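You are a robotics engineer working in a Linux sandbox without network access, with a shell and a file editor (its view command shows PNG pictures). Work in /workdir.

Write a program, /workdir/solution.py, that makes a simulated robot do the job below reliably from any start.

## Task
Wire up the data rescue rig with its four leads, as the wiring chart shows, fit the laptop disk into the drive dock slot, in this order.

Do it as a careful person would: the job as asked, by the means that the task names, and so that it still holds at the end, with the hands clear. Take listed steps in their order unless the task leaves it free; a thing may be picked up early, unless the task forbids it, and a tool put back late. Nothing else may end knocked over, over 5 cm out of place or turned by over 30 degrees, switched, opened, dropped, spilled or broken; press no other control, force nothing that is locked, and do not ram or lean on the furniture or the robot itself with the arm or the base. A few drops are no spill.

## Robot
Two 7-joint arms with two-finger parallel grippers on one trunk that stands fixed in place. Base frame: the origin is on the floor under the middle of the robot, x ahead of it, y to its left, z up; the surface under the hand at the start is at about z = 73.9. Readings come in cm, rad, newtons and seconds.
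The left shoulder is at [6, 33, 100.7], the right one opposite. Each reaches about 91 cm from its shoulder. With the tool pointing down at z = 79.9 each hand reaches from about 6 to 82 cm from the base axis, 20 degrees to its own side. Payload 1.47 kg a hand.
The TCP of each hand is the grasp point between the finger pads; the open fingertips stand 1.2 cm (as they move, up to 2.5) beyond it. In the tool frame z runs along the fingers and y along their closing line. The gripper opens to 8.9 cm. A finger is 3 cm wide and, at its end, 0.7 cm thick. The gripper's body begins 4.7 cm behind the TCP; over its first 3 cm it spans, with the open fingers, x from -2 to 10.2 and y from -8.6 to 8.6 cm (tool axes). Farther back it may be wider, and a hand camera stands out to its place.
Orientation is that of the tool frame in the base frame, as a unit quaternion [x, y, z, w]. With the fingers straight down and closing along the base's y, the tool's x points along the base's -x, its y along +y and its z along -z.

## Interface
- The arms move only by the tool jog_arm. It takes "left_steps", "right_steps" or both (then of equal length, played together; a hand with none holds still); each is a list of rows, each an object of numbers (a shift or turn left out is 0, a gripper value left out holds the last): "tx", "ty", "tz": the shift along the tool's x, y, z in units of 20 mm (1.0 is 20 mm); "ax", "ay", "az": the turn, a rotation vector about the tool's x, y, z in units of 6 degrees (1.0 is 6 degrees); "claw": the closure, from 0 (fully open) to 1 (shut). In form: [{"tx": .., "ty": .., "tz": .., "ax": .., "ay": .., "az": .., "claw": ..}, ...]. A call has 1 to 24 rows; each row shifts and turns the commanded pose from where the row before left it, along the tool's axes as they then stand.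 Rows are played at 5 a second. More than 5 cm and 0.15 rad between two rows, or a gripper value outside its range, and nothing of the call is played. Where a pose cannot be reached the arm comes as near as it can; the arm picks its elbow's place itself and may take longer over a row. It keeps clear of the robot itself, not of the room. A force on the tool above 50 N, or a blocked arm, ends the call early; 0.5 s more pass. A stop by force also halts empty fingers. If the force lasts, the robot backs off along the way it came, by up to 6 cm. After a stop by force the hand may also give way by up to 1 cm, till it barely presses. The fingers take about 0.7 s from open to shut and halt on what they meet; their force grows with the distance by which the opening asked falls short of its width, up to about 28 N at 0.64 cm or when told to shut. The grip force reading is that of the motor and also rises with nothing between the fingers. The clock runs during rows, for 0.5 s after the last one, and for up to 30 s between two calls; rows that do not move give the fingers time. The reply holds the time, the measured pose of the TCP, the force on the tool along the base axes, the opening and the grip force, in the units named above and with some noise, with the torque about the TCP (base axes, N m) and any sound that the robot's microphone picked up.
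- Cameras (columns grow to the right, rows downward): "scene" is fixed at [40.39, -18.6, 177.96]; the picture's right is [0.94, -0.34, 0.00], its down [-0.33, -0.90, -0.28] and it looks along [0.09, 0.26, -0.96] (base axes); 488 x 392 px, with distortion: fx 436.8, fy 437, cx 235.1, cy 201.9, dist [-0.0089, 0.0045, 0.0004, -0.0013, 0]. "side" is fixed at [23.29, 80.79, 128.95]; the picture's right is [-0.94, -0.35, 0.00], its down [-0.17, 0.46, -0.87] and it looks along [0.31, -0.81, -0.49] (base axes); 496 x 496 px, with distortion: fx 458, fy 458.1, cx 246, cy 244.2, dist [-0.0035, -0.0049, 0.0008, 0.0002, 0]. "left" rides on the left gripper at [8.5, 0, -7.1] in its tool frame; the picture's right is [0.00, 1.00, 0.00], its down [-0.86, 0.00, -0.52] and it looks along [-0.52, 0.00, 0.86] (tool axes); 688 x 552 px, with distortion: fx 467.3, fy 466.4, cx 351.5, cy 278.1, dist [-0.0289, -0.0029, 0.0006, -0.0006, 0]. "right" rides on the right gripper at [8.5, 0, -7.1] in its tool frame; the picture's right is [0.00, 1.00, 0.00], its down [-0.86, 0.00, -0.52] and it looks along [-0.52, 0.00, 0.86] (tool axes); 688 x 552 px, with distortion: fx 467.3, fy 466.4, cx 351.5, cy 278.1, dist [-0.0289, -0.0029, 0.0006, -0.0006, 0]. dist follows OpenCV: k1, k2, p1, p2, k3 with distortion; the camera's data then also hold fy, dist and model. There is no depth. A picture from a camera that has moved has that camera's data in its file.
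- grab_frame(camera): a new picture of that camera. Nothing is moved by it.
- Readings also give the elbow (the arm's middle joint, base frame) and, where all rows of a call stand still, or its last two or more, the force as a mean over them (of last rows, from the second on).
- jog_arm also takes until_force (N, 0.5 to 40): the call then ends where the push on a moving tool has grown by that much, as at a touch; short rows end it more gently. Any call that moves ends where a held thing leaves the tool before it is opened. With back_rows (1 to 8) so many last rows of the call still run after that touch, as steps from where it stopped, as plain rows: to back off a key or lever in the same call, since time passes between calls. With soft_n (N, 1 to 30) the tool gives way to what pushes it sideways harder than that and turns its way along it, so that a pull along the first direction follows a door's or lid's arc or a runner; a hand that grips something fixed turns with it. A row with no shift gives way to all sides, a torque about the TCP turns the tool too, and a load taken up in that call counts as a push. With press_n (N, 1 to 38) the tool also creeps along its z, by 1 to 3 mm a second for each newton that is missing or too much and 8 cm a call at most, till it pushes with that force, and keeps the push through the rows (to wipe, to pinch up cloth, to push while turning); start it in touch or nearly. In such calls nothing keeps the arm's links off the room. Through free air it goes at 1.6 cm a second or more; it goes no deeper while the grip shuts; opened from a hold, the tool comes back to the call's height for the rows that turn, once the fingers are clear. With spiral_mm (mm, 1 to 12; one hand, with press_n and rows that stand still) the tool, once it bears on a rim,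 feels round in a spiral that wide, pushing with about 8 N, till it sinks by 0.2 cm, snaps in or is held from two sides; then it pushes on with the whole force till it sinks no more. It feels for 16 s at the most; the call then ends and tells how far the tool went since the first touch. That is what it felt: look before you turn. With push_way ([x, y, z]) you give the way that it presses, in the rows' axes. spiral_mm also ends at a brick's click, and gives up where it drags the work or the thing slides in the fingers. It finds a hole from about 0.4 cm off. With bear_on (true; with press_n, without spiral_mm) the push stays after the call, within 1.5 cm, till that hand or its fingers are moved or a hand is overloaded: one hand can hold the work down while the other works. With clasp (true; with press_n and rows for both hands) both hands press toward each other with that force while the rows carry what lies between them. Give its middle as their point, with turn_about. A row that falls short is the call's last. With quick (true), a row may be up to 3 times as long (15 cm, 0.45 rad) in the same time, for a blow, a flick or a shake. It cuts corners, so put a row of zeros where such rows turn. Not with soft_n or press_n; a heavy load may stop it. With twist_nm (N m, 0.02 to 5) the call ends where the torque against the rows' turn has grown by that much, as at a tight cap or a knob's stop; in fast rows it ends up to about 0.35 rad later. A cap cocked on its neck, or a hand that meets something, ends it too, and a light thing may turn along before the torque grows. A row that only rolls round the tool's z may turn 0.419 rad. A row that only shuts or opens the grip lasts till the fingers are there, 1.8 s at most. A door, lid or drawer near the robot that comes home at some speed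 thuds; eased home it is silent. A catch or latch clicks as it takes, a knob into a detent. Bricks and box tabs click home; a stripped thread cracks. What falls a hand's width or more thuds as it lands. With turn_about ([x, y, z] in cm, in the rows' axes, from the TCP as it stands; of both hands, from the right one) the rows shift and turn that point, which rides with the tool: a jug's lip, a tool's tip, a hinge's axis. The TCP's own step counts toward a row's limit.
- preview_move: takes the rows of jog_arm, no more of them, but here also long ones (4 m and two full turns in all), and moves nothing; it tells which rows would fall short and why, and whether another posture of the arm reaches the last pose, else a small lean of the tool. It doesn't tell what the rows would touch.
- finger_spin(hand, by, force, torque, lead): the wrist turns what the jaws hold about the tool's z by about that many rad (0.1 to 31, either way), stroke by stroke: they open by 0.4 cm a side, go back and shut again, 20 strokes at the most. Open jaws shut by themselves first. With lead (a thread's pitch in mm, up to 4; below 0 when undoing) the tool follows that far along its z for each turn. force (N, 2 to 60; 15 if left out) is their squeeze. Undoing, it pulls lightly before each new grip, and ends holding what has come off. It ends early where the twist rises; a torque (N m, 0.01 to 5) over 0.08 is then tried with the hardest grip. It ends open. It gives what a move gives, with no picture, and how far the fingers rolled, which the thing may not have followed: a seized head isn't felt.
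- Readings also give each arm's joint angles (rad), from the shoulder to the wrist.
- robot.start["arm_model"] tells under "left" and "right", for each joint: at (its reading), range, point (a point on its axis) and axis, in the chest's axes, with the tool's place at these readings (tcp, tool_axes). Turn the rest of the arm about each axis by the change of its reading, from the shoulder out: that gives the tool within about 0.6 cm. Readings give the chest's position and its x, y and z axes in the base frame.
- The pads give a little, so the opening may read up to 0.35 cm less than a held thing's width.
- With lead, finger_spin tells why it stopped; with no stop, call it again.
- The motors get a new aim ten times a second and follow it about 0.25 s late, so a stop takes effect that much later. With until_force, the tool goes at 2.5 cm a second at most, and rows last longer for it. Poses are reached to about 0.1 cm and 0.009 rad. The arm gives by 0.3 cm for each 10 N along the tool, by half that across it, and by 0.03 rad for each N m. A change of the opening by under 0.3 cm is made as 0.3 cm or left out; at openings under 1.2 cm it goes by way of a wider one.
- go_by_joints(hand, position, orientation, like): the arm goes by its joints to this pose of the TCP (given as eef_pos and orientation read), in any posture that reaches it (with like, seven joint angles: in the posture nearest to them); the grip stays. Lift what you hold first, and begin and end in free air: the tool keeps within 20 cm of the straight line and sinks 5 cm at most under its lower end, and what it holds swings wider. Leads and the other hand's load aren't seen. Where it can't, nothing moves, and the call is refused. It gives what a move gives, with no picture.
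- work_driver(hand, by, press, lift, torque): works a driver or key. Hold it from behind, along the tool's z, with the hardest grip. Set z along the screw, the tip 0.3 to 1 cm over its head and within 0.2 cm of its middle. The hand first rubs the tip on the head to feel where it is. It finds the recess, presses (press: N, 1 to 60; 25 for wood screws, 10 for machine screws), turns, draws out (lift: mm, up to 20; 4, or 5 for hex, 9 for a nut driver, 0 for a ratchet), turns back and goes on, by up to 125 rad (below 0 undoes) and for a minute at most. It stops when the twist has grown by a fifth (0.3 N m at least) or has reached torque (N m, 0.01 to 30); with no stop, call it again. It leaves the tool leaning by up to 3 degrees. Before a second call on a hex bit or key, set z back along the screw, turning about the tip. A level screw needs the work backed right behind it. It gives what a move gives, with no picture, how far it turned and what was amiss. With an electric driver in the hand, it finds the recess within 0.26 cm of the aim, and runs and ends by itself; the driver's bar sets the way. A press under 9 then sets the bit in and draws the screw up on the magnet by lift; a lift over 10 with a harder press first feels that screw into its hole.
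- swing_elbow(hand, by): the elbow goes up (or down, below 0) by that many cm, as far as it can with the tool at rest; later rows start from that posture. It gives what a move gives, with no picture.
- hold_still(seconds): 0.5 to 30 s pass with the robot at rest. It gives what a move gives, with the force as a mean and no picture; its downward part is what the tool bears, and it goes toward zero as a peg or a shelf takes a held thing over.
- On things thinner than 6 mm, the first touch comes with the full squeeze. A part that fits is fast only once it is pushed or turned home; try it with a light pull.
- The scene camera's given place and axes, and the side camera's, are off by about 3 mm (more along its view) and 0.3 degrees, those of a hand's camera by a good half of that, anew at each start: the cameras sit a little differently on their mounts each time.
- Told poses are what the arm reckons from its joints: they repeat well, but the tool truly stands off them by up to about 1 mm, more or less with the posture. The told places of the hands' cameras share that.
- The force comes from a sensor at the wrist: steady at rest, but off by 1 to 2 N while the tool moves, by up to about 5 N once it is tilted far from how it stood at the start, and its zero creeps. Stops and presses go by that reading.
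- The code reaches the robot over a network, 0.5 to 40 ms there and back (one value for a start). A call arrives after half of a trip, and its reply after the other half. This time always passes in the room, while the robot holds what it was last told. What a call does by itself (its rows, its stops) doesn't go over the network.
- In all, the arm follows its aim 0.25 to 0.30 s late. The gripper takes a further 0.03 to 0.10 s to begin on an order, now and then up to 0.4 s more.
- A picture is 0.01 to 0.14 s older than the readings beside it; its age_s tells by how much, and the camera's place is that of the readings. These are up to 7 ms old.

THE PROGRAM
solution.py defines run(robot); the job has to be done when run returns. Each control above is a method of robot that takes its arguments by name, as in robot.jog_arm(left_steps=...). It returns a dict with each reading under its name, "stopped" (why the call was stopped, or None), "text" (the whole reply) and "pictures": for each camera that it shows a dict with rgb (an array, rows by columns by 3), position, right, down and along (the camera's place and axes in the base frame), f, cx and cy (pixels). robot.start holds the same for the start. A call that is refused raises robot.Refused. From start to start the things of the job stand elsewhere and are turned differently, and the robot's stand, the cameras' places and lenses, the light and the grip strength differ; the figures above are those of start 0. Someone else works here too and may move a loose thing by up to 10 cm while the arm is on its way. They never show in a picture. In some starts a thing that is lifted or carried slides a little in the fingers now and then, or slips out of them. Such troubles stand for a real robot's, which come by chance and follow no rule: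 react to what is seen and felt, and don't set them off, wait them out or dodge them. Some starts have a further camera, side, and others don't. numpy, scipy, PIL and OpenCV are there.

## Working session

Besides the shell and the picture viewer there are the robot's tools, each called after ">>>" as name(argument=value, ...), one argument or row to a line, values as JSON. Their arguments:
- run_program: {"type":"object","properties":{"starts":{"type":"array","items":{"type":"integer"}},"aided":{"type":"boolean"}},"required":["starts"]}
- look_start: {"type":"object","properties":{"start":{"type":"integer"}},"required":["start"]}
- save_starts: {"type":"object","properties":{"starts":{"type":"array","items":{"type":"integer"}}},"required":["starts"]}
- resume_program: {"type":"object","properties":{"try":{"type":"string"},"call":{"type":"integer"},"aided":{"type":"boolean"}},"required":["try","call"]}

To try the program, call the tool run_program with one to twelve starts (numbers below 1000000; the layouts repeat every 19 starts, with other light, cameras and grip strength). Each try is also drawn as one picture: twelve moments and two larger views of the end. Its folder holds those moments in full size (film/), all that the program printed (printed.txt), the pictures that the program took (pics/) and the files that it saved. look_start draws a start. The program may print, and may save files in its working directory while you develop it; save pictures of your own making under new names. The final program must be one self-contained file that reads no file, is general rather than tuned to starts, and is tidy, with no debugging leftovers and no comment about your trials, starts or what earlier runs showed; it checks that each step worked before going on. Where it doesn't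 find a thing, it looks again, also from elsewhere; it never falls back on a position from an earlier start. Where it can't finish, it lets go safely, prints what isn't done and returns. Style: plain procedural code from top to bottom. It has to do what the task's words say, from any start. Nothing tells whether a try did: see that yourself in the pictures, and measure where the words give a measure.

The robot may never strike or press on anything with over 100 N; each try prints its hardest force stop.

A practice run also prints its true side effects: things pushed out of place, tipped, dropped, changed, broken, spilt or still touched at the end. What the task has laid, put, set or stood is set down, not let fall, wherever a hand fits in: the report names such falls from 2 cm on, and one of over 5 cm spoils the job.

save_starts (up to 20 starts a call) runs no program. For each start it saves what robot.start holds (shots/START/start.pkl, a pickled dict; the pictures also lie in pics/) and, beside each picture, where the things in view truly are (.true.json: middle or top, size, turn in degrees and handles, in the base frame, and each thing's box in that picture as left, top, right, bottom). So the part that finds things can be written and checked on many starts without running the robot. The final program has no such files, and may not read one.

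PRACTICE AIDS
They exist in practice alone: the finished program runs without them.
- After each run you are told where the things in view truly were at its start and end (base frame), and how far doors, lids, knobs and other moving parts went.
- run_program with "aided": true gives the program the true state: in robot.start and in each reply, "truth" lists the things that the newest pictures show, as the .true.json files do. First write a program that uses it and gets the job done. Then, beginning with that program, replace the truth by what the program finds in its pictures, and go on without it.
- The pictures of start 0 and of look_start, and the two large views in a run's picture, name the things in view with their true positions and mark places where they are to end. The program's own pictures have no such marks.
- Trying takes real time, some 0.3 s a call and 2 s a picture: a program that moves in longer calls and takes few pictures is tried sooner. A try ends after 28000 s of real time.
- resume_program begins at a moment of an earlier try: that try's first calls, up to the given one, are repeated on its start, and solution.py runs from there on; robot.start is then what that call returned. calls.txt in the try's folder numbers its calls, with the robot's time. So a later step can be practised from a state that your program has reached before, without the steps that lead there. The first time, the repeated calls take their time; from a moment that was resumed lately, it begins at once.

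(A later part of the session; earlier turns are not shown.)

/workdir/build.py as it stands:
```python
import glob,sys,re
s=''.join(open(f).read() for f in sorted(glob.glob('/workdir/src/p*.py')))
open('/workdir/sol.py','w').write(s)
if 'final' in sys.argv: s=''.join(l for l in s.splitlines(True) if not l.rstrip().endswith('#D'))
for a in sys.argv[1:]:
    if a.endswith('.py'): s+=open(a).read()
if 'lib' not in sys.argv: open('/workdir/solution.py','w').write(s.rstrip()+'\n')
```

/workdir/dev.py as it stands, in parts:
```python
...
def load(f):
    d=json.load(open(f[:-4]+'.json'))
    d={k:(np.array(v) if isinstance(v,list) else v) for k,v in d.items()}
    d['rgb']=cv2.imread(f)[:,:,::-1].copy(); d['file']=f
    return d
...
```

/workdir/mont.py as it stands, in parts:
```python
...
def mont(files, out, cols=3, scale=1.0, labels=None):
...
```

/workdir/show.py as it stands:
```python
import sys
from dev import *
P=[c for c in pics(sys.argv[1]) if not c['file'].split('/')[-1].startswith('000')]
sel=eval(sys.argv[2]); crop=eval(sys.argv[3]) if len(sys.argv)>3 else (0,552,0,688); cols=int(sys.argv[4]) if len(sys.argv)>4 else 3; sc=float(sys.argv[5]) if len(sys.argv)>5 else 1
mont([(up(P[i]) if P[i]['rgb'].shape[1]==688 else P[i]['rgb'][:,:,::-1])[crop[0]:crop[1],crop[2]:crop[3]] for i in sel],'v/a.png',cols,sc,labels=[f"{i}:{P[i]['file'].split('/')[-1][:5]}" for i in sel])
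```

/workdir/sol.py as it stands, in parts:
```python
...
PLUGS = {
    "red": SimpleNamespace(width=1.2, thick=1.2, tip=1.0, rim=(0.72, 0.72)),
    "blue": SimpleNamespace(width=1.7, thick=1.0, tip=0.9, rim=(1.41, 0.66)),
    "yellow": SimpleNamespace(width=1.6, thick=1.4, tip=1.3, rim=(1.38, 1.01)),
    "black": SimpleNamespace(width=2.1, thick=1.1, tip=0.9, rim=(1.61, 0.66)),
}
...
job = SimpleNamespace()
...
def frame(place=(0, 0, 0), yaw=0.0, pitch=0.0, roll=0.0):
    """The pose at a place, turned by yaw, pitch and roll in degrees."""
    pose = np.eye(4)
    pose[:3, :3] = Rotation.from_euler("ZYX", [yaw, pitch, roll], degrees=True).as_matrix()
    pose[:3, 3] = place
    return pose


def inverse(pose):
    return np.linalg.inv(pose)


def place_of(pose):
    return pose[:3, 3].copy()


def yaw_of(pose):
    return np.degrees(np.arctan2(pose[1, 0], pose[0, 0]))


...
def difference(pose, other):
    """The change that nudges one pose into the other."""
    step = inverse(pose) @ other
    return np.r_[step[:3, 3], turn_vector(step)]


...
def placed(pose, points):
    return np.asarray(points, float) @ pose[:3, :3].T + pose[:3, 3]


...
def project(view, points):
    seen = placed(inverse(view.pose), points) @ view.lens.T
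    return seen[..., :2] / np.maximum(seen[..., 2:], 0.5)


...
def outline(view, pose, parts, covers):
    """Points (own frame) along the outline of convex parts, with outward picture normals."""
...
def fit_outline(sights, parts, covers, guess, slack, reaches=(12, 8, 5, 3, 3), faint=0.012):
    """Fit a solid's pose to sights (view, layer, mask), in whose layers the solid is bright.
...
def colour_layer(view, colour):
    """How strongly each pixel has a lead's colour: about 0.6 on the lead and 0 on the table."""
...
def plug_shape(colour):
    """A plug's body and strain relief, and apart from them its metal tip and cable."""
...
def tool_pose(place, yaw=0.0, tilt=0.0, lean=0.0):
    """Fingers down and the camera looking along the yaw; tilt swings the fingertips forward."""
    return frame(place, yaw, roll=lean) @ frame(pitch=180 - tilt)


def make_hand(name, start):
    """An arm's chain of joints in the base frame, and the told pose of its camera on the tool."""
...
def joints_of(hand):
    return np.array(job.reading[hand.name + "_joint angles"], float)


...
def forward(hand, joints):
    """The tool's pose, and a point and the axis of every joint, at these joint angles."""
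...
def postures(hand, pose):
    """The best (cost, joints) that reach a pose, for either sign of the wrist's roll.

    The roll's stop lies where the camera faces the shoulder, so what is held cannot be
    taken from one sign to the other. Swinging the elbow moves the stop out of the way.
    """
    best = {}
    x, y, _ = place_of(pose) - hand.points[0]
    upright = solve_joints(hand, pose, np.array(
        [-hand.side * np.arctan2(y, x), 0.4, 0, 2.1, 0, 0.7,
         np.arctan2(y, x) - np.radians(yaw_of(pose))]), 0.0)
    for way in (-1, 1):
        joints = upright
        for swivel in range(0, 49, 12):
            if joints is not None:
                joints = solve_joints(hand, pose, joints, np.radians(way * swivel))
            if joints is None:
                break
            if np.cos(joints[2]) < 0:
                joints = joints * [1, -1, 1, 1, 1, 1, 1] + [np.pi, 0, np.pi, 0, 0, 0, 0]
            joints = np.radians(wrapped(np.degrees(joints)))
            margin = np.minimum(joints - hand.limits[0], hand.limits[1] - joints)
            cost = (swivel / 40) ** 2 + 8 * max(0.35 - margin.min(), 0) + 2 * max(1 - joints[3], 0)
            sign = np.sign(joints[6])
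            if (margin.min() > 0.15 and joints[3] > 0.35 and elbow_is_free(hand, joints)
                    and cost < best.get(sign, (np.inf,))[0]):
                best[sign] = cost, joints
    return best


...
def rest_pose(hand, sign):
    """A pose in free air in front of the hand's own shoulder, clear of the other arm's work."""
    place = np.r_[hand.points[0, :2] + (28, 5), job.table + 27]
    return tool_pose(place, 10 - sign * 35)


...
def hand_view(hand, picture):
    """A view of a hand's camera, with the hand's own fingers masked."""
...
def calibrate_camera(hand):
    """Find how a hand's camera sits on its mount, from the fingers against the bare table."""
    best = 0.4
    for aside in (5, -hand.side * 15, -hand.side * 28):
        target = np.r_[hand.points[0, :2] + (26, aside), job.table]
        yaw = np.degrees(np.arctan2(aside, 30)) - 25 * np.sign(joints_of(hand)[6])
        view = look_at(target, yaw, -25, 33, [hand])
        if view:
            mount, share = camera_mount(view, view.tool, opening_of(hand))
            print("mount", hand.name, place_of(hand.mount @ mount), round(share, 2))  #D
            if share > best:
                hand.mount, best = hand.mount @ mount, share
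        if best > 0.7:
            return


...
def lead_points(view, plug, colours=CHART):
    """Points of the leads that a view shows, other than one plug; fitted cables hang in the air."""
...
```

```bash
cd /workdir && cat runs/007*/calls.txt; wc -l solution.py; cat > t_arm.py <<'E'
from sol import *; import pickle,time
np.set_printoptions(precision=2,suppress=True,linewidth=160)
for i in range(0,20):
  d=pickle.load(open(f'shots/{i}/start.pkl','rb')); job.reading=d; job.table=74; job.devices={}
  job.hands={n:make_hand(n,d) for n in ('left','right')}
  print(i,d['chest position'],*[f"{h.points[0]} {joints_of(h)} {[int(k) for s in (1,-1) for k in postures(h,rest_pose(h,s))]}" for h in job.hands.values()])
E
python t_arm.py
```

```text
1 1.6 s go_by_joints
2 2.9 s go_by_joints
1517 solution.py
0 [-0.01, -0.0, 100.7] [  5.99  33.   100.7 ] [ 0.52 -0.46 -0.2   2.06 -0.09  1.53 -2.8 ] [1, -1] [  5.99 -33.   100.7 ] [ 0.75 -0.23 -0.08  1.89 -0.02  1.48 -2.46] [-1, 1]
1 [-0.02, 0.01, 100.72] [  5.98  33.01 100.72] [ 0.84 -0.28 -0.18  2.04 -0.05  1.38 -2.46] [1, -1] [  5.98 -32.99 100.72] [ 1.44 -0.75 -0.81  1.97 -0.53  1.72 -2.44] [-1, 1]
2 [-0.01, 0.01, 100.69] [  5.99  33.01 100.69] [ 0.52 -0.1   0.    1.91  0.    1.34 -2.62] [1, -1] [  5.99 -32.99 100.69] [ 1.15 -0.43 -0.67  2.19 -0.27  1.31 -2.54] [-1, 1]
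3 [-0.01, -0.01, 100.7] [  5.99  32.99 100.7 ] [ 1.25 -0.5  -0.74  2.2  -0.34  1.33 -2.49] [1, -1] [  5.99 -33.01 100.7 ] [ 1.01 -0.38 -0.34  1.99 -0.12  1.51 -2.44] [-1, 1]
4 [-0.02, 0.02, 100.71] [  5.99  33.02 100.71] [ 1.51 -0.35 -0.94  2.09 -0.29  1.28 -2.44] [1, -1] [  5.97 -32.98 100.71] [ 1.15 -0.26 -0.64  2.08 -0.16  1.28 -2.56] [-1, 1]
5 [-0.01, -0.0, 100.7] [  5.99  33.   100.7 ] [ 1.28 -0.38 -0.72  2.   -0.25  1.44 -2.52] [1, -1] [  5.99 -33.   100.7 ] [ 1.14 -0.48 -0.68  2.24 -0.3   1.3  -2.54] [-1, 1]
6 [0.01, 0.01, 100.71] [  6.02  33.01 100.71] [ 1.68 -0.67 -1.    2.13 -0.56  1.45 -2.26] [1, -1] [  6.   -32.99 100.71] [ 0.99 -0.43 -0.34  2.11 -0.14  1.44 -2.44] [-1, 1]
7 [0.01, -0.0, 100.71] [  6.01  33.   100.71] [ 0.84 -0.21 -0.36  2.11 -0.08  1.22 -2.63] [1, -1] [  6.01 -33.   100.71] [ 1.01 -0.37 -0.34  1.97 -0.12  1.52 -2.44] [-1, 1]
8 [-0.02, 0.01, 100.69] [  5.97  33.01 100.69] [ 1.59 -0.76 -0.89  2.11 -0.56  1.56 -2.28] [1, -1] [  5.99 -32.99 100.69] [ 0.92 -0.31 -0.25  2.06 -0.08  1.39 -2.45] [-1, 1]
9 [-0.02, 0.01, 100.7] [  5.98  33.01 100.7 ] [ 1.04 -0.58 -0.81  2.23 -0.42  1.36 -2.73] [1, -1] [  5.98 -32.99 100.7 ] [ 0.96 -0.35 -0.3   2.01 -0.1   1.47 -2.44] [-1, 1]
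10 [-0.01, -0.01, 100.7] [  5.98  32.99 100.7 ] [ 1.21 -0.69 -0.49  2.11 -0.3   1.65 -2.34] [1, -1] [  6.   -33.01 100.7 ] [ 0.46 -0.05  0.09  1.9   0.01  1.3  -2.59] [-1, 1]
11 [0.01, 0.0, 100.7] [  6.02  33.   100.7 ] [ 0.73 -0.45 -0.35  2.07 -0.15  1.5  -2.72] [1, -1] [  6.  -33.  100.7] [ 0.72 -0.13 -0.2   1.93 -0.03  1.35 -2.62] [-1, 1]
12 [-0.0, 0.01, 100.7] [  6.01  33.01 100.7 ] [ 0.74 -0.44 -0.35  2.15 -0.15  1.42 -2.7 ] [1, -1] [  5.99 -32.99 100.7 ] [ 0.79 -0.24 -0.12  1.93 -0.03  1.45 -2.46] [-1, 1]
13 [0.01, -0.0, 100.69] [  6.    33.   100.69] [ 1.15 -0.64 -0.46  2.09 -0.27  1.64 -2.39] [1, -1] [  6.02 -33.   100.69] [ 0.84 -0.28 -0.18  2.04 -0.05  1.38 -2.46] [-1, 1]
14 [-0.01, -0.02, 100.68] [  6.    32.98 100.68] [ 1.23 -0.54 -0.71  2.14 -0.34  1.43 -2.5 ] [1, -1] [  5.98 -33.02 100.68] [ 1.59 -0.67 -0.87  2.   -0.5   1.61 -2.32] [-1, 1]
15 [-0.01, -0.01, 100.7] [  6.    32.99 100.7 ] [ 0.68 -0.38 -0.38  2.02 -0.14  1.48 -2.8 ] [1, -1] [  5.98 -33.01 100.7 ] [ 0.74 -0.24 -0.07  1.98 -0.02  1.4  -2.47] [-1, 1]
16 [0.01, -0.03, 100.7] [  6.03  32.97 100.7 ] [ 1.22 -0.6  -0.72  2.22 -0.39  1.42 -2.49] [1, -1] [  5.99 -33.03 100.7 ] [ 0.99 -0.37 -0.33  2.06 -0.12  1.44 -2.44] [-1, 1]
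17 [0.01, -0.0, 100.7] [  6.01  33.   100.7 ] [ 0.81 -0.21 -0.55  2.09 -0.12  1.23 -2.84] [1, -1] [  6.01 -33.   100.7 ] [ 1.07 -0.52 -0.41  2.1  -0.2   1.52 -2.42] [-1, 1]
18 [-0.01, 0.01, 100.69] [  5.99  33.01 100.69] [ 1.23 -0.56 -0.69  2.07 -0.34  1.53 -2.5 ] [1, -1] [  5.99 -32.99 100.69] [ 1.15 -0.27 -0.63  2.04 -0.16  1.33 -2.56] [-1, 1]
19 [-0.0, -0.0, 100.67] [  6.    33.   100.67] [ 1.16 -0.59 -0.66  2.17 -0.35  1.46 -2.52] [1, -1] [  6.   -33.   100.67] [ 0.5   0.08  0.14  1.54 -0.01  1.53 -2.5 ] [-1, 1]
```

```bash
cd /workdir && sed -i 's/return tool_pose(place, 10 - sign \* 35)/return tool_pose(place, 10 - 35 * sign * hand.side)/; s/np.arctan2(y, x) - np.radians(yaw_of(pose))\]/hand.side * (np.arctan2(y, x) - np.radians(yaw_of(pose)))]/' src/p3_arms.py && sed -i 's/30)) - 25 \* np.sign/30)) - 25 * hand.side * np.sign/' src/p4_survey.py && python - <<'E'
import os;os.chdir('/workdir');os.system('python build.py')
from sol import *; import pickle
d=pickle.load(open(f'shots/0/start.pkl','rb')); job.reading=d; job.table=74; job.devices={}
job.hands={n:make_hand(n,d) for n in ('left','right')}
for hand in job.hands.values():
    pose=tool_pose((50,0,80),70); x,y,_=place_of(pose)-hand.points[0]
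    for s in (1,-1): print(s,yaw_of(pose),yaw_of(forward(hand,np.array([-hand.side * np.arctan2(y, x), 0.4, 0, 2.1, 0, 0.7,s*hand.side * (np.arctan2(y, x) - np.radians(yaw_of(pose)))]))[0]))
E
```

```text
1 -110.0 36.29648926655552
-1 -110.0 -110.02737811184868
1 -110.0 -176.32868501081603
-1 -110.0 -109.9631519682492
```

```bash
cd /workdir && sed -i 's/hand.side \* (np.arctan2(y, x) - np.radians(yaw_of(pose)))\]/hand.side * (np.radians(yaw_of(pose)) - np.arctan2(y, x))]/' src/p3_arms.py && python build.py
```

```text
(no output)
```

>>> run_program(
  starts=[1],
)

```text
start 1: the program ran to its end; ended at 738 s after 574 calls; force stops 0; side effects: none; picture: runs/008_start1/film.png
truly, at the start (base frame, cm): red power lead middle [35.7, 11.8, 74.2]; red power plug middle [46.6, 11.6, 74.4], turned -104.0 degrees; red power plug middle [45.3, 6.7, 74.4], turned -104.0 degrees; blue data lead middle [42.4, 3.0, 74.1]; blue data plug middle [52.3, -1.7, 74.3], turned -128.0 degrees; blue data plug middle [49.2, -5.6, 74.3], turned -128.0 degrees; yellow network lead middle [32.5, -26.4, 74.1]; yellow network plug middle [43.4, -24.2, 74.5], turned -92.0 degrees; yellow network plug middle [43.2, -29.2, 74.5], turned -92.0 degrees; black video lead middle [28.9, -44.8, 74.0]; black video plug middle [39.0, -34.9, 74.3], turned -66.0 degrees; black video plug middle [43.0, -44.1, 74.3], turned -66.0 degrees; laptop disk middle [55.6, 27.5, 79.5], turned -26.0 degrees; drive dock slot top [64.3, 1.3, 78.2], turned -92.0 degrees; drive stand middle [55.6, 27.5, 75.2], turned -26.0 degrees
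truly, at the end (base frame, cm): red power lead middle [48.1, 10.4, 76.3]; red power plug middle [58.5, 15.6, 78.3], turned -92.0 degrees; red power plug middle [58.0, 4.4, 78.3], turned -92.0 degrees; blue data lead middle [40.9, -1.4, 74.1]; blue data plug middle [52.7, -0.4, 74.3], turned -101.0 degrees; blue data plug middle [48.9, -9.5, 74.3], turned -115.0 degrees; yellow network lead middle [32.5, -26.4, 74.1]; yellow network plug middle [43.4, -24.2, 74.5], turned -92.0 degrees; yellow network plug middle [43.2, -29.2, 74.5], turned -92.0 degrees; black video lead middle [28.9, -44.8, 74.0]; black video plug middle [39.0, -34.9, 74.3], turned -66.0 degrees; black video plug middle [43.0, -44.1, 74.3], turned -66.0 degrees; laptop disk middle [64.3, 1.3, 83.2], turned -93.0 degrees; drive dock slot top [64.3, 1.3, 78.2], turned -92.0 degrees; return label middle [46.8, 46.6, 81.3], turned -92.0 degrees; label feeder middle [51.9, 46.4, 77.5], turned -92.0 degrees
, np.int64(0), np.float64(8.7)) True 0.1
  again [ 0.84 -0.07 -2.51] 1.59 free [ 0.24  0.02 -0.42  0.36  2.06  0.1 ] 1.0
Note: a black plug moved under the hand
 found black [(array([-12.94, -45.75]), 23, 1.86), (array([-17.36, -36.78]), 24, 1.32)]
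575 MOVE black ('SMALL MONITOR', 'VIDEO')
  again [-0.73  0.    2.56] 1.53 free [ 0.08 -0.02 -0.18 -3.33 -3.33 -0.42] 0.7
  grasp right 1 (2.0, 0, 0, 0, 1.5, np.int64(0), np.float64(8.7)) True 0.1
  again [ 0.92 -0.09 -2.67] 1.47 free [ 0.24  0.05 -0.43  0.04  1.92  0.45] 1.0
Note: a black plug moved under the hand
 found black [(array([-12.91, -45.73]), 24, 1.83), (array([-17.29, -36.74]), 24, 1.35)]
590 MOVE yellow ('RESCUE COMPUTER', 'NETWORK')
  again [ 0.21 -0.18 -0.6 ] 1.58 free [ 0.4   0.04 -0.69  0.69 -5.68  0.73] 0.96
  again [0.02 0.04 0.52] 1.45 free [ 0.02  0.02 -0.34  0.57 -5.16  0.34] 0.96
  grasp right -1 (2.5, 10, 0, 0, 1.5, np.int64(1), np.float64(9.0)) True 2.5
  again [0.55 0.07 1.9 ] 1.47 free [ 0.13 -0.08 -0.68  0.5   8.63 -1.58] 0.87
Note: a yellow plug moved under the hand
 found yellow [(array([-13.3 , -31.36]), -1, 1.73), (array([-13.4 , -26.29]), 0, 1.58)]
636 MOVE yellow ('RESCUE COMPUTER', 'NETWORK')
  again [ 0.1  -0.13 -2.64] 1.71 free [ 0.38  0.03 -0.69  0.44 -4.05  0.3 ] 0.99
  again [0.08 0.02 0.69] 1.55 free [ 0.02  0.   -0.32  0.45 -5.6   0.12] 0.97
  grasp right -1 (2.5, 10, 0, 0, 1.5, np.int64(1), np.float64(9.0)) True 2.5
  again [0.5  0.11 1.88] 1.44 free [ 0.06 -0.1  -0.63  0.41  4.15 -1.84] 0.89
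Note: a yellow plug moved under the hand
 found yellow [(array([-13.24, -31.36]), -1, 1.71), (array([-13.4 , -26.33]), 0, 1.53)]
673 MOVE blue ('DRIVE DOCK', 'DATA')
  again [-0.03 -0.02  0.08] 1.7 free [ 0.22 -0.01 -0.59 -0.49  2.39 -0.23] 0.97
  again [-0.02 -0.01 -0.19] 1.71 free [ 0.12  0.01 -0.49  0.44  0.54  0.02] 1.0
  grasp right -1 (2.5, 10, 0, 18, 1.5, np.int64(0), np.float64(3.3)) False 7.0
  again [0.12 0.05 0.44] 1.37 free [ 0.32  0.1  -0.48  1.19  2.74  0.13] 0.96
  gripped above 0.13 excess -1.70 23.1
Note: the fingers missed a blue plug
 found blue [(array([-4.71, -2.37]), -10, 1.62), (array([ -8.28, -11.9 ]), -25, 1.61)]
  disk again [-0.14 -0.01  0.15  0.    0.   -0.47] 0.8
  held disk [ 0.1   0.34  0.04  2.69 -0.08  3.54] 0.71
  held disk [-0.02  0.34 -0.01  2.73  0.34  3.62] 0.72
  held disk [ 0.02  0.32 -0.01  2.56 -0.01  3.3 ] 0.72
  disk down [ 0.06 -0.08  0.07] [ 0.2  0.1 -0.2]
  disk down [ 0.07 -0.09  0.07] [-4.2  3.2  8.2] 0001], [-0.0002, 0.0001, 1.0]]
```

```bash
cd /workdir; cat > pr.sh <<'E'
#!/bin/bash
sed -E 's/np\.(float|int)(64|32)//g; s/array//g; s/ +/ /g; s/[()]//g' /workdir/runs/$1*/printed.txt
E
chmod +x pr.sh; ./pr.sh 008 | head -75 | cut -c1-150; ls runs/008*/pics/*.png | wc -l
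```

```text
mount right [0.05 0.11 0.03] 0.9
mount left [ 0.05 -0. 0.11] 0.91
DRIVE DOCK [58.7 1.59 73.76] -2.3 0.89
POWER UNIT [59.34 15.54 73.77] -2.3 0.83
RESCUE COMPUTER [ 58.11 -18.96 73.7 ] -2.5 0.79
BACKUP SERVER [ 57.27 -38.36 73.7 ] -2.5 0.87
SMALL MONITOR [ 56.75 -53.36 73.55] -2.4 0.84
disk [54.49 26.58 76.1 ] [55.52 27.46 74.39] 64.4 0.79
 found red [[-11.49, 9.41], -12, 1.52, [-12.81, 4.48], -14, 1.51]
 found blue [[-5.44, -4.11], -37, 1.66, [-8.4 , -8.18], -37, 1.64]
 found yellow [[-13.47, -26.25], -2, 1.75, [-13.49, -31.34], -3, 1.35]
 found black [[-12.96, -45.73], 23, 1.83, [-17.34, -36.74], 24, 1.32]
59 MOVE red 'POWER UNIT', '12 V OUT'
 again [ 0.25 -0.14 -1.36] 1.54 free [ 0.3 -0.01 -0.79 -0.46 -0.46 -0.28] 1.0
 again [-0.11 -0.02 0.1 ] 1.56 free [ 0.23 -0.03 -0.73 -1.06 0.22 -0.46] 0.98
 grasp right -1 0.2, 0, 0, 0, 1.5, 0, 6.0 False 4.9
 again [ 0.08 0.03 -0.17] 1.45 free [ 0.24 -0.02 -0.58 -1.21 -0.02 -0.46] 0.99
 gripped above 0.13 excess 0.00 27.7
 held [ 0.28 0. -0.49 -0. 1.48 -0.24] 0.98 1.2
 found red [[-10.19, 9.34], -10, 1.61, [-12.81, 4.44], -14, 1.53]
106 MOVE red 'POWER UNIT', '12 V OUT'
 again [ 0.02 -0.02 -0.3 ] 1.67 free [ 0.32 -0.04 -0.78 -0.87 -1.05 -0.55] 1.0
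 grasp left -1 1.2, 0, 0, 0, 1.5, 0, 6.0 False 4.6
 again [0.03 0.06 0.62] 1.42 free [ 0.41 -0.1 -0.74 -0.62 -0.73 -1.26] 1.0
 gripped above 0.09 excess 0.00 27.9
 held [ 0.47 -0. -0.65 0. -0.31 0.22] 0.94 1.2
 found red [[-10.05, 9.2 ], -11, 1.62, [-12.74, 4.47], -14, 1.54]
135 MOVE red 'POWER UNIT', '12 V OUT'
 again [ 0.01 -0.1 -0.49] 1.66 free [ 0.29 -0.04 -0.75 -1.37 -1.08 -0.6 ] 1.0
 grasp left -1 1.2, 0, 0, 0, 1.5, 0, 5.8 False 4.6
 again [-0.01 0.05 0.35] 1.44 free [ 0.35 -0.06 -0.7 -0.56 0.4 -0.96] 1.0
 gripped above 0.08 excess 0.00 28.1
 held [ 0.36 0.01 -0.57 0. -0.01 0.38] 0.93 1.2
 found red [[-10.14, 9.02], -11, 1.62, [-12.8 , 4.46], -14, 1.54]
163 MOVE red 'POWER UNIT', '12 V OUT'
 again [ 0.02 -0.05 -0.59] 1.65 free [ 0.35 -0.03 -0.77 -1.2 -4.05 -0.59] 1.0
 grasp left -1 1.2, 0, 0, 0, 1.5, 0, 5.9 False 4.6
 again [0.01 0. 0.4 ] 1.41 free [ 0.34 -0.08 -0.7 -0.6 0.93 -1.07] 1.0
 gripped above 0.10 excess 0.00 27.8
 held [ 0.23 -0.03 -0.46 -0. 3.59 -0.27] 0.74 1.2
 found red [[-10.13, 8.91], -12, 1.59, [-12.82, 4.49], -14, 1.56]
191 MOVE red 'POWER UNIT', '12 V OUT'
 again [ 0.04 -0.11 -0.88] 1.64 free [ 0.34 -0.03 -0.77 -1.71 -3.47 -0.42] 1.0
 grasp left -1 1.2, 0, 0, 0, 1.5, 0, 5.8 False 4.7
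 again [0. 0.04 0.71] 1.36 free [ 0.38 -0.08 -0.71 -0.61 -0.33 -1.09] 1.0
 gripped above 0.09 excess 0.00 27.8
 held [ 0.43 0. -0.58 -0. 0.54 0.35] 0.96 1.2
 found red [[-12.79, 4.44], -13, 1.56, [-8.23, 9.73], -12, 1.51]
220 MOVE red 'POWER UNIT', '12 V OUT'
 again [ 0. -0.11 -1.29] 1.58 free [ 0.31 -0.03 -0.75 -1.97 -1.88 -0.62] 1.0
 again [ 0.04 -0.02 -0.42] 1.59 free [ 0.2 0.01 -0.74 0.52 -2.71 0.24] 0.99
 posture [ 0.44 -0.01 0.04 2.45 -0.08 0.54 -2.83] [ 0.98 -0.01 -0.5 2.44 -0.09 0.54 -2.82]
 grasp left -1 3.2, 10, 0, 0, 1.5, 0, 7.9 False 5.6
 again [0.46 0. 0.66] 1.39 free [ 0.19 -0.05 -0.61 -0.5 0.3 -0.75] 1.0
 gripped above 0.14 excess 0.00 28.2
 held [ 0.54 0. -0.46 0. 2.74 -0.24] 0.88 1.2
 found red [[-12.76, 4.45], -13, 1.59, [-8.28, 9.48], -13, 1.46]
269 MOVE red 'POWER UNIT', '12 V OUT'
 posture [-0.07 -0.01 0.58 2.14 0.04 1.1 -2.8 ] [ 0.44 -0.01 0.07 2.13 0.04 1.1 -2.79]
 again [ 0.02 -0.11 -1.17] 1.5 free [ 0.29 -0.03 -0.72 -1.15 -1.82 -0.59] 1.0
 grasp left -1 1.2, 0, 0, 0, 1.5, 0, 4.3 False 4.8
 again [-0. 0.03 0.87] 1.29 free [ 0.36 -0.1 -0.71 -0.99 0.41 -1.35] 1.0
 gripped above 0.09 excess 0.00 27.9
 held [ 0.38 0.01 -0.57 -0. 0.28 0.46] 0.96 1.2
 found red [[-12.78, 4.48], -13, 1.55, [-8.26, 9.35], -13, 1.41]
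298 MOVE red 'POWER UNIT', '12 V OUT'
 again [ 0.03 -0.17 -1.76] 1.56 free [ 0.29 -0.01 -0.73 -1.12 -1.24 -0.22] 1.0
 grasp left -1 1.2, 0, 0, 0, 1.5, 0, 4.2 False 4.9
 again [-0. -0.05 -1.05] 1.25 free [ 0.35 0.05 -0.7 -0.87 0.34 0.77] 1.0
 gripped above 0.07 excess 0.00 27.7
 held [ 0.34 0.01 -0.55 -0. 0.89 0.45] 0.93 1.2
 found red [[-12.75, 4.45], -13, 1.56, [-8.31, 9.15], -15, 1.51]
327 MOVE red 'POWER UNIT', '12 V OUT'
 again [ 0.05 -0.09 -0.74] 1.57 free [ 0.3 -0.03 -0.78 -1.11 -1.39 -0.5 ] 1.0
 grasp left -1 1.2, 0, 0, 0, 1.5, 0, 4.2 False 4.9
104
```

```bash
cd /workdir && ./pr.sh 008 | sed -n '80,128p' | cut -c1-150
```

```text
357 MOVE red 'POWER UNIT', '12 V OUT'
 again [ 0.01 -0.08 -0.91] 1.59 free [ 0.31 -0.03 -0.77 -1.07 -2.15 -0.49] 1.0
 grasp left -1 1.2, 0, 0, 0, 1.5, 0, 4.2 False 4.9
 again [-0. -0.1 -1.64] 1.33 free [ 0.33 0.07 -0.71 -0.17 1.76 1.07] 1.0
 gripped above 0.07 excess 0.00 27.6
 held [ 0.44 -0.01 -0.6 0. -0.18 0.05] 0.93 1.2
 found red [[-12.74, 4.43], -14, 1.56, [-8.41, 8.61], -17, 1.54]
387 MOVE red 'POWER UNIT', '12 V OUT'
 again [ 0.05 -0.1 -1.12] 1.68 free [ 0.32 -0.02 -0.79 -0.8 -1.81 -0.38] 1.0
 grasp left -1 2.0, 0, 0, 0, 1.5, 3, 4.8 True 4.3
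 again [-0. -0.11 -1.36] 1.37 free [ 0.45 0.07 -0.71 0.15 -1.47 1.22] 1.0
 gripped above 0.10 excess 0.00 27.9
 held [ 0.38 0.01 -0.51 0. -2.91 0.38] 0.95 1.2
 held [ 0.59 -0.01 -0.72 0. 0.47 0.07] 1.0 1.2
 held [ 0.61 -0.01 -0.73 0. -0.24 0.08] 0.99 1.2
 socket [0.03 0.01] 0.96
0.76:0 0.67:3 0.59:7 0.57:14 0.27:13 0.21:17 -0.19:14 snap [-14.1 0.6 0.6]
 found red [[-11.79, 2.55], -62, 1.42]
426 MOVE red 'DRIVE DOCK', '12 V IN'
 again [ 0.32 -0.11 -3.05] 1.54 free [ 0.31 0.01 -0.79 0.25 0.18 -0.12] 1.0
 again [ 0.12 0. -0.54] 1.53 free [ 0.36 0.03 -0.71 0.51 2.02 0.43] 1.0
 grasp right -1 2.5, 10, 0, 0, 0.7, 0, 6.4 True 1.4
 again [-0.07 0.07 1.52] 1.03 free [ 0.51 -0.06 -0.58 0.37 0.02 -0.87] 1.0
 gripped above 0.18 excess 0.00 28.2
 held [-0.02 0.02 -0.16 0. 2.76 -0. ] 0.79 1.2
 held [ 0.29 0.01 -0.3 0. 0.95 0.09] 0.83 1.2
 held [ 0.33 0.01 -0.32 0. 0.1 0.02] 0.91 1.2
 socket [ 0.33 -0.09] 0.95
0.75:0 0.59:4 0.50:7 0.34:11 0.32:12 0.22:16 0.17:18 -0.24:17 snap [-16.9 0.6 0.3]
472 MOVE blue 'RESCUE COMPUTER', 'SOURCE'
 again [ 0.2 -0.02 -1.18] 1.75 free [ 0.27 0.01 -0.62 0.08 1.52 -0.02] 1.0
 again [-0.05 -0.03 -0.01] 1.75 free [ 0.2 0. -0.59 -0.04 2.02 -0.08] 1.0
 grasp right -1 0.2, 0, 0, 0, 1.5, 0, 2.9 False 4.9
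 again [0.06 0. 0.08] 1.7 free [ 0.17 -0.01 -0.46 -0.6 2.24 -0.25] 0.99
 gripped above 0.11 excess -0.02 28.1
 held [ 0.22 0. -0.41 -0. 2.3 0.05] 0.94 1.68
 found blue [[-7.81, -9.4 ], -12, 1.67, [-5.11, -3.87], -17, 1.61]
501 MOVE blue 'RESCUE COMPUTER', 'SOURCE'
 again [-0.02 -0.02 -0.25] 1.73 free [ 0.27 -0.02 -0.63 -0.88 1.92 -0.37] 1.0
 again [-0.02 -0.02 -0.23] 1.76 free [ 0.21 0. -0.6 -0.74 1.3 -0. ] 1.0
 grasp right -1 2.0, 0, 0, -18, 1.5, 0, 3.4 False 5.8
 again [0.02 0.02 0.87] 1.64 free [ 0.16 -0.14 -0.39 0.4 2.74 -1.23] 0.96
 gripped above 0.07 excess -1.70 22.5
Note: the fingers missed a blue plug
 found blue [[ -7.97, -10.88], -21, 1.68, [-5.12, -3.89], -17, 1.61]
527 MOVE blue 'RESCUE COMPUTER', 'SOURCE'
 again [-0.04 -0.02 -0.61] 1.75 free [ 0.26 0. -0.64 0.2 0.71 -0.1 ] 1.0
 again [-0.02 -0.04 -0.07] 1.77 free [ 0.16 -0.01 -0.56 -0.15 1.2 -0.11] 1.0
 grasp right -1 2.0, 0, 0, -18, 1.5, 0, 2.8 False 5.8
```

```bash
cd /workdir && python show.py 008 "[0,2,7,8,9,10,11,12,13]" "(0,552,0,688)" 3 0.8
```

```text
(no output)
```

View /workdir/v/a.png

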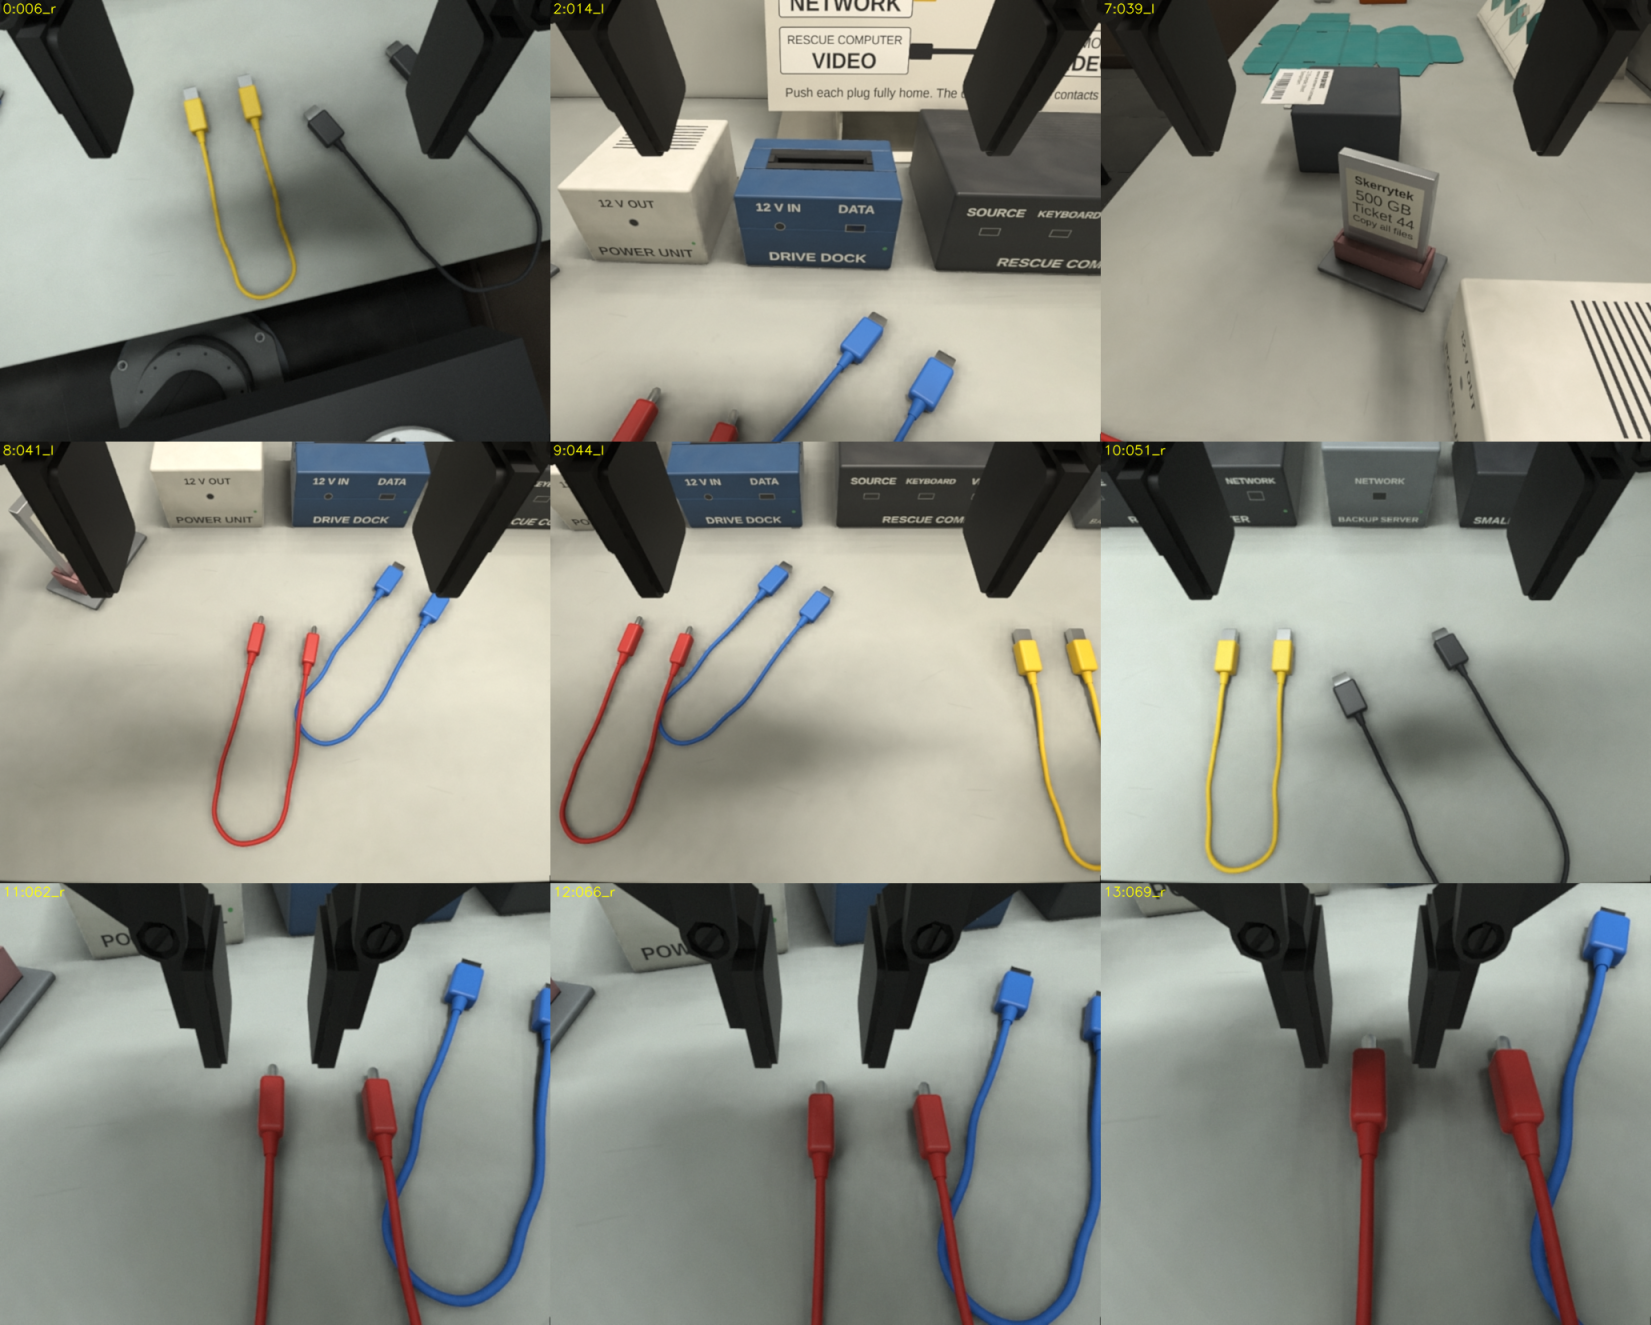

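```bash
cd /workdir && cat > rp.py <<'E'
import sol,pickle,glob,re,dev,os; from sol import *; from mont import mont
np.set_printoptions(precision=2,suppress=True,linewidth=170)
def setup(run):
    D=glob.glob(f'runs/{run}*')[0]; d=pickle.load(open('shots/0/start.pkl','rb'))
    vars(job).update(reading=d,fitted={},views=[],shifts=Counter(),devices={},stand=None,disk=None,table=74)
    job.hands={n:make_hand(n,d) for n in ('right','left')}
    v=lambda s:np.array(s.split(),float)
    for l in open(D+'/printed.txt'):
        if m:=re.match(r'mount (\w+) \[(.*?)\]',l): job.hands[m[1]].mount=frame(v(m[2]))
        if m:=re.match(r'([A-Z ]+) \[(.*?)\] (\S+)',l): job.devices[m[1]]=frame(v(m[2]),float(m[3]))
        if m:=re.match(r'disk \[.*?\] \[(.*?)\] (\S+)',l): job.disk=job.stand=frame(v(m[1]),float(m[2]))
    job.rig=job.devices['DRIVE DOCK']; job.table=job.rig[2,3]
    if os.path.exists(D+'/state.pkl'): vars(job).update(pickle.load(open(D+'/state.pkl','rb')))
    global F; F=[f for f in sorted(glob.glob(D+'/pics/*.png'),key=lambda f:int(f.split('/')[-1].split('_')[0])) if '/000_' not in f]
    return F
def view(i,opening=8.88):
    c=dev.load(F[i]); h=job.hands['left' if 'left' in F[i] else 'right']; job.reading[h.name+'_grip_width']=opening
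    return hand_view(h,c)
def pic(v,layer=None,pose=None,colour=None,z=3,half=110,pts=None):
    a=(v.rgb.clip(0,1.2)/1.2)**.6 if layer is None else np.dstack([layer.clip(0,1)]*3)
    im=cv2.resize((a[:,:,::-1]*255).astype(np.uint8),None,fx=z,fy=z,interpolation=cv2.INTER_CUBIC)
    if colour:
        for p in project(v,placed(pose,outline(v,pose,*plug_shape(colour))[0])): cv2.circle(im,(int((p[0]+.5)*z),int((p[1]+.5)*z)),1,(0,255,0),-1)
    if pts is not None:
        for p in project(v,pts): cv2.circle(im,(int((p[0]+.5)*z),int((p[1]+.5)*z)),1,(255,0,255),-1)
    if pose is not None:
        c=project(v,placed(pose,(-1.8,0,0)))*z; im=cv2.getRectSubPix(im,(int(1.3*half*z),2*half*z),tuple(map(float,c)))
    return im[::-1,::-1].copy()
E
cat > t1.py <<'E'
from rp import *
F=setup('008'); job.table=73.8
T={'red':((46.6,11.6),-14),'blue':((49.2,-5.6),-38),'yellow':((43.4,-24.2),-2),'black':((43.0,-44.1),24)}
ims=[]
for c,(p,y) in T.items():
    P=frame((*p,73.8+PLUGS[c].thick/2),y)@frame(((3-PLUGS[c].tip)/2,0,0))
    k=[i for i in range(len(F)) if np.linalg.norm(placed(inverse(P),dev.load(F[i])['position'])-[-10,0,10.5])<2.6][0]
    v=view(k,PLUGS[c].width+1.5); L=colour_layer(v,c)
    Q,s=fit_outline([(v,L,v.open)],*plug_shape(c),P,[.5,.5,0,0,0,.2]); print(c,k,difference(P,Q),s)
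    ims+=[pic(v,None,Q,c,pts=lead_points(v,SimpleNamespace(colour=c,pose=Q))),pic(v,L,Q,c)]
mont(ims,'v/a.png',4)
E
python t1.py
```

```text
red 13 [0.24 0.01 0.   0.   0.   0.01] 0.6290322580645161
blue 67 [ 0.17 -0.01  0.    0.    0.    0.01] 0.5984251968503937Traceback (most recent call last):
  File "/workdir/t1.py", line 7, in <module>
    k=[i for i in range(len(F)) if np.linalg.norm(placed(inverse(P),dev.load(F[i])['position'])-[-10,0,10.5])<2.6][0]
      ~~~~~~~~~~~~~~~~~~~~~~~~~~~~~~~~~~~~~~~~~~~~~~~~~~~~~~~~~~~~~~~~~~~~~~~~~~~~~~~~~~~~~~~~~~~~~~~~~~~~~~~~~~~~^^^
IndexError: list index out of range
```

```bash
cd /workdir && sed -i 's/-\[-10,0,10.5\])<2.6/-[-11,0,10])<3.5/' t1.py && python t1.py
```

```text
red 13 [0.24 0.01 0.   0.   0.   0.01] 0.6290322580645161
blue 67 [ 0.17 -0.01  0.    0.    0.    0.01] 0.5984251968503937
yellow 86 [0.22 0.03 0.   0.   0.   0.02] 0.5567010309278351
black 79 [ 0.18 -0.03  0.    0.    0.   -0.01] 0.603448275862069
```

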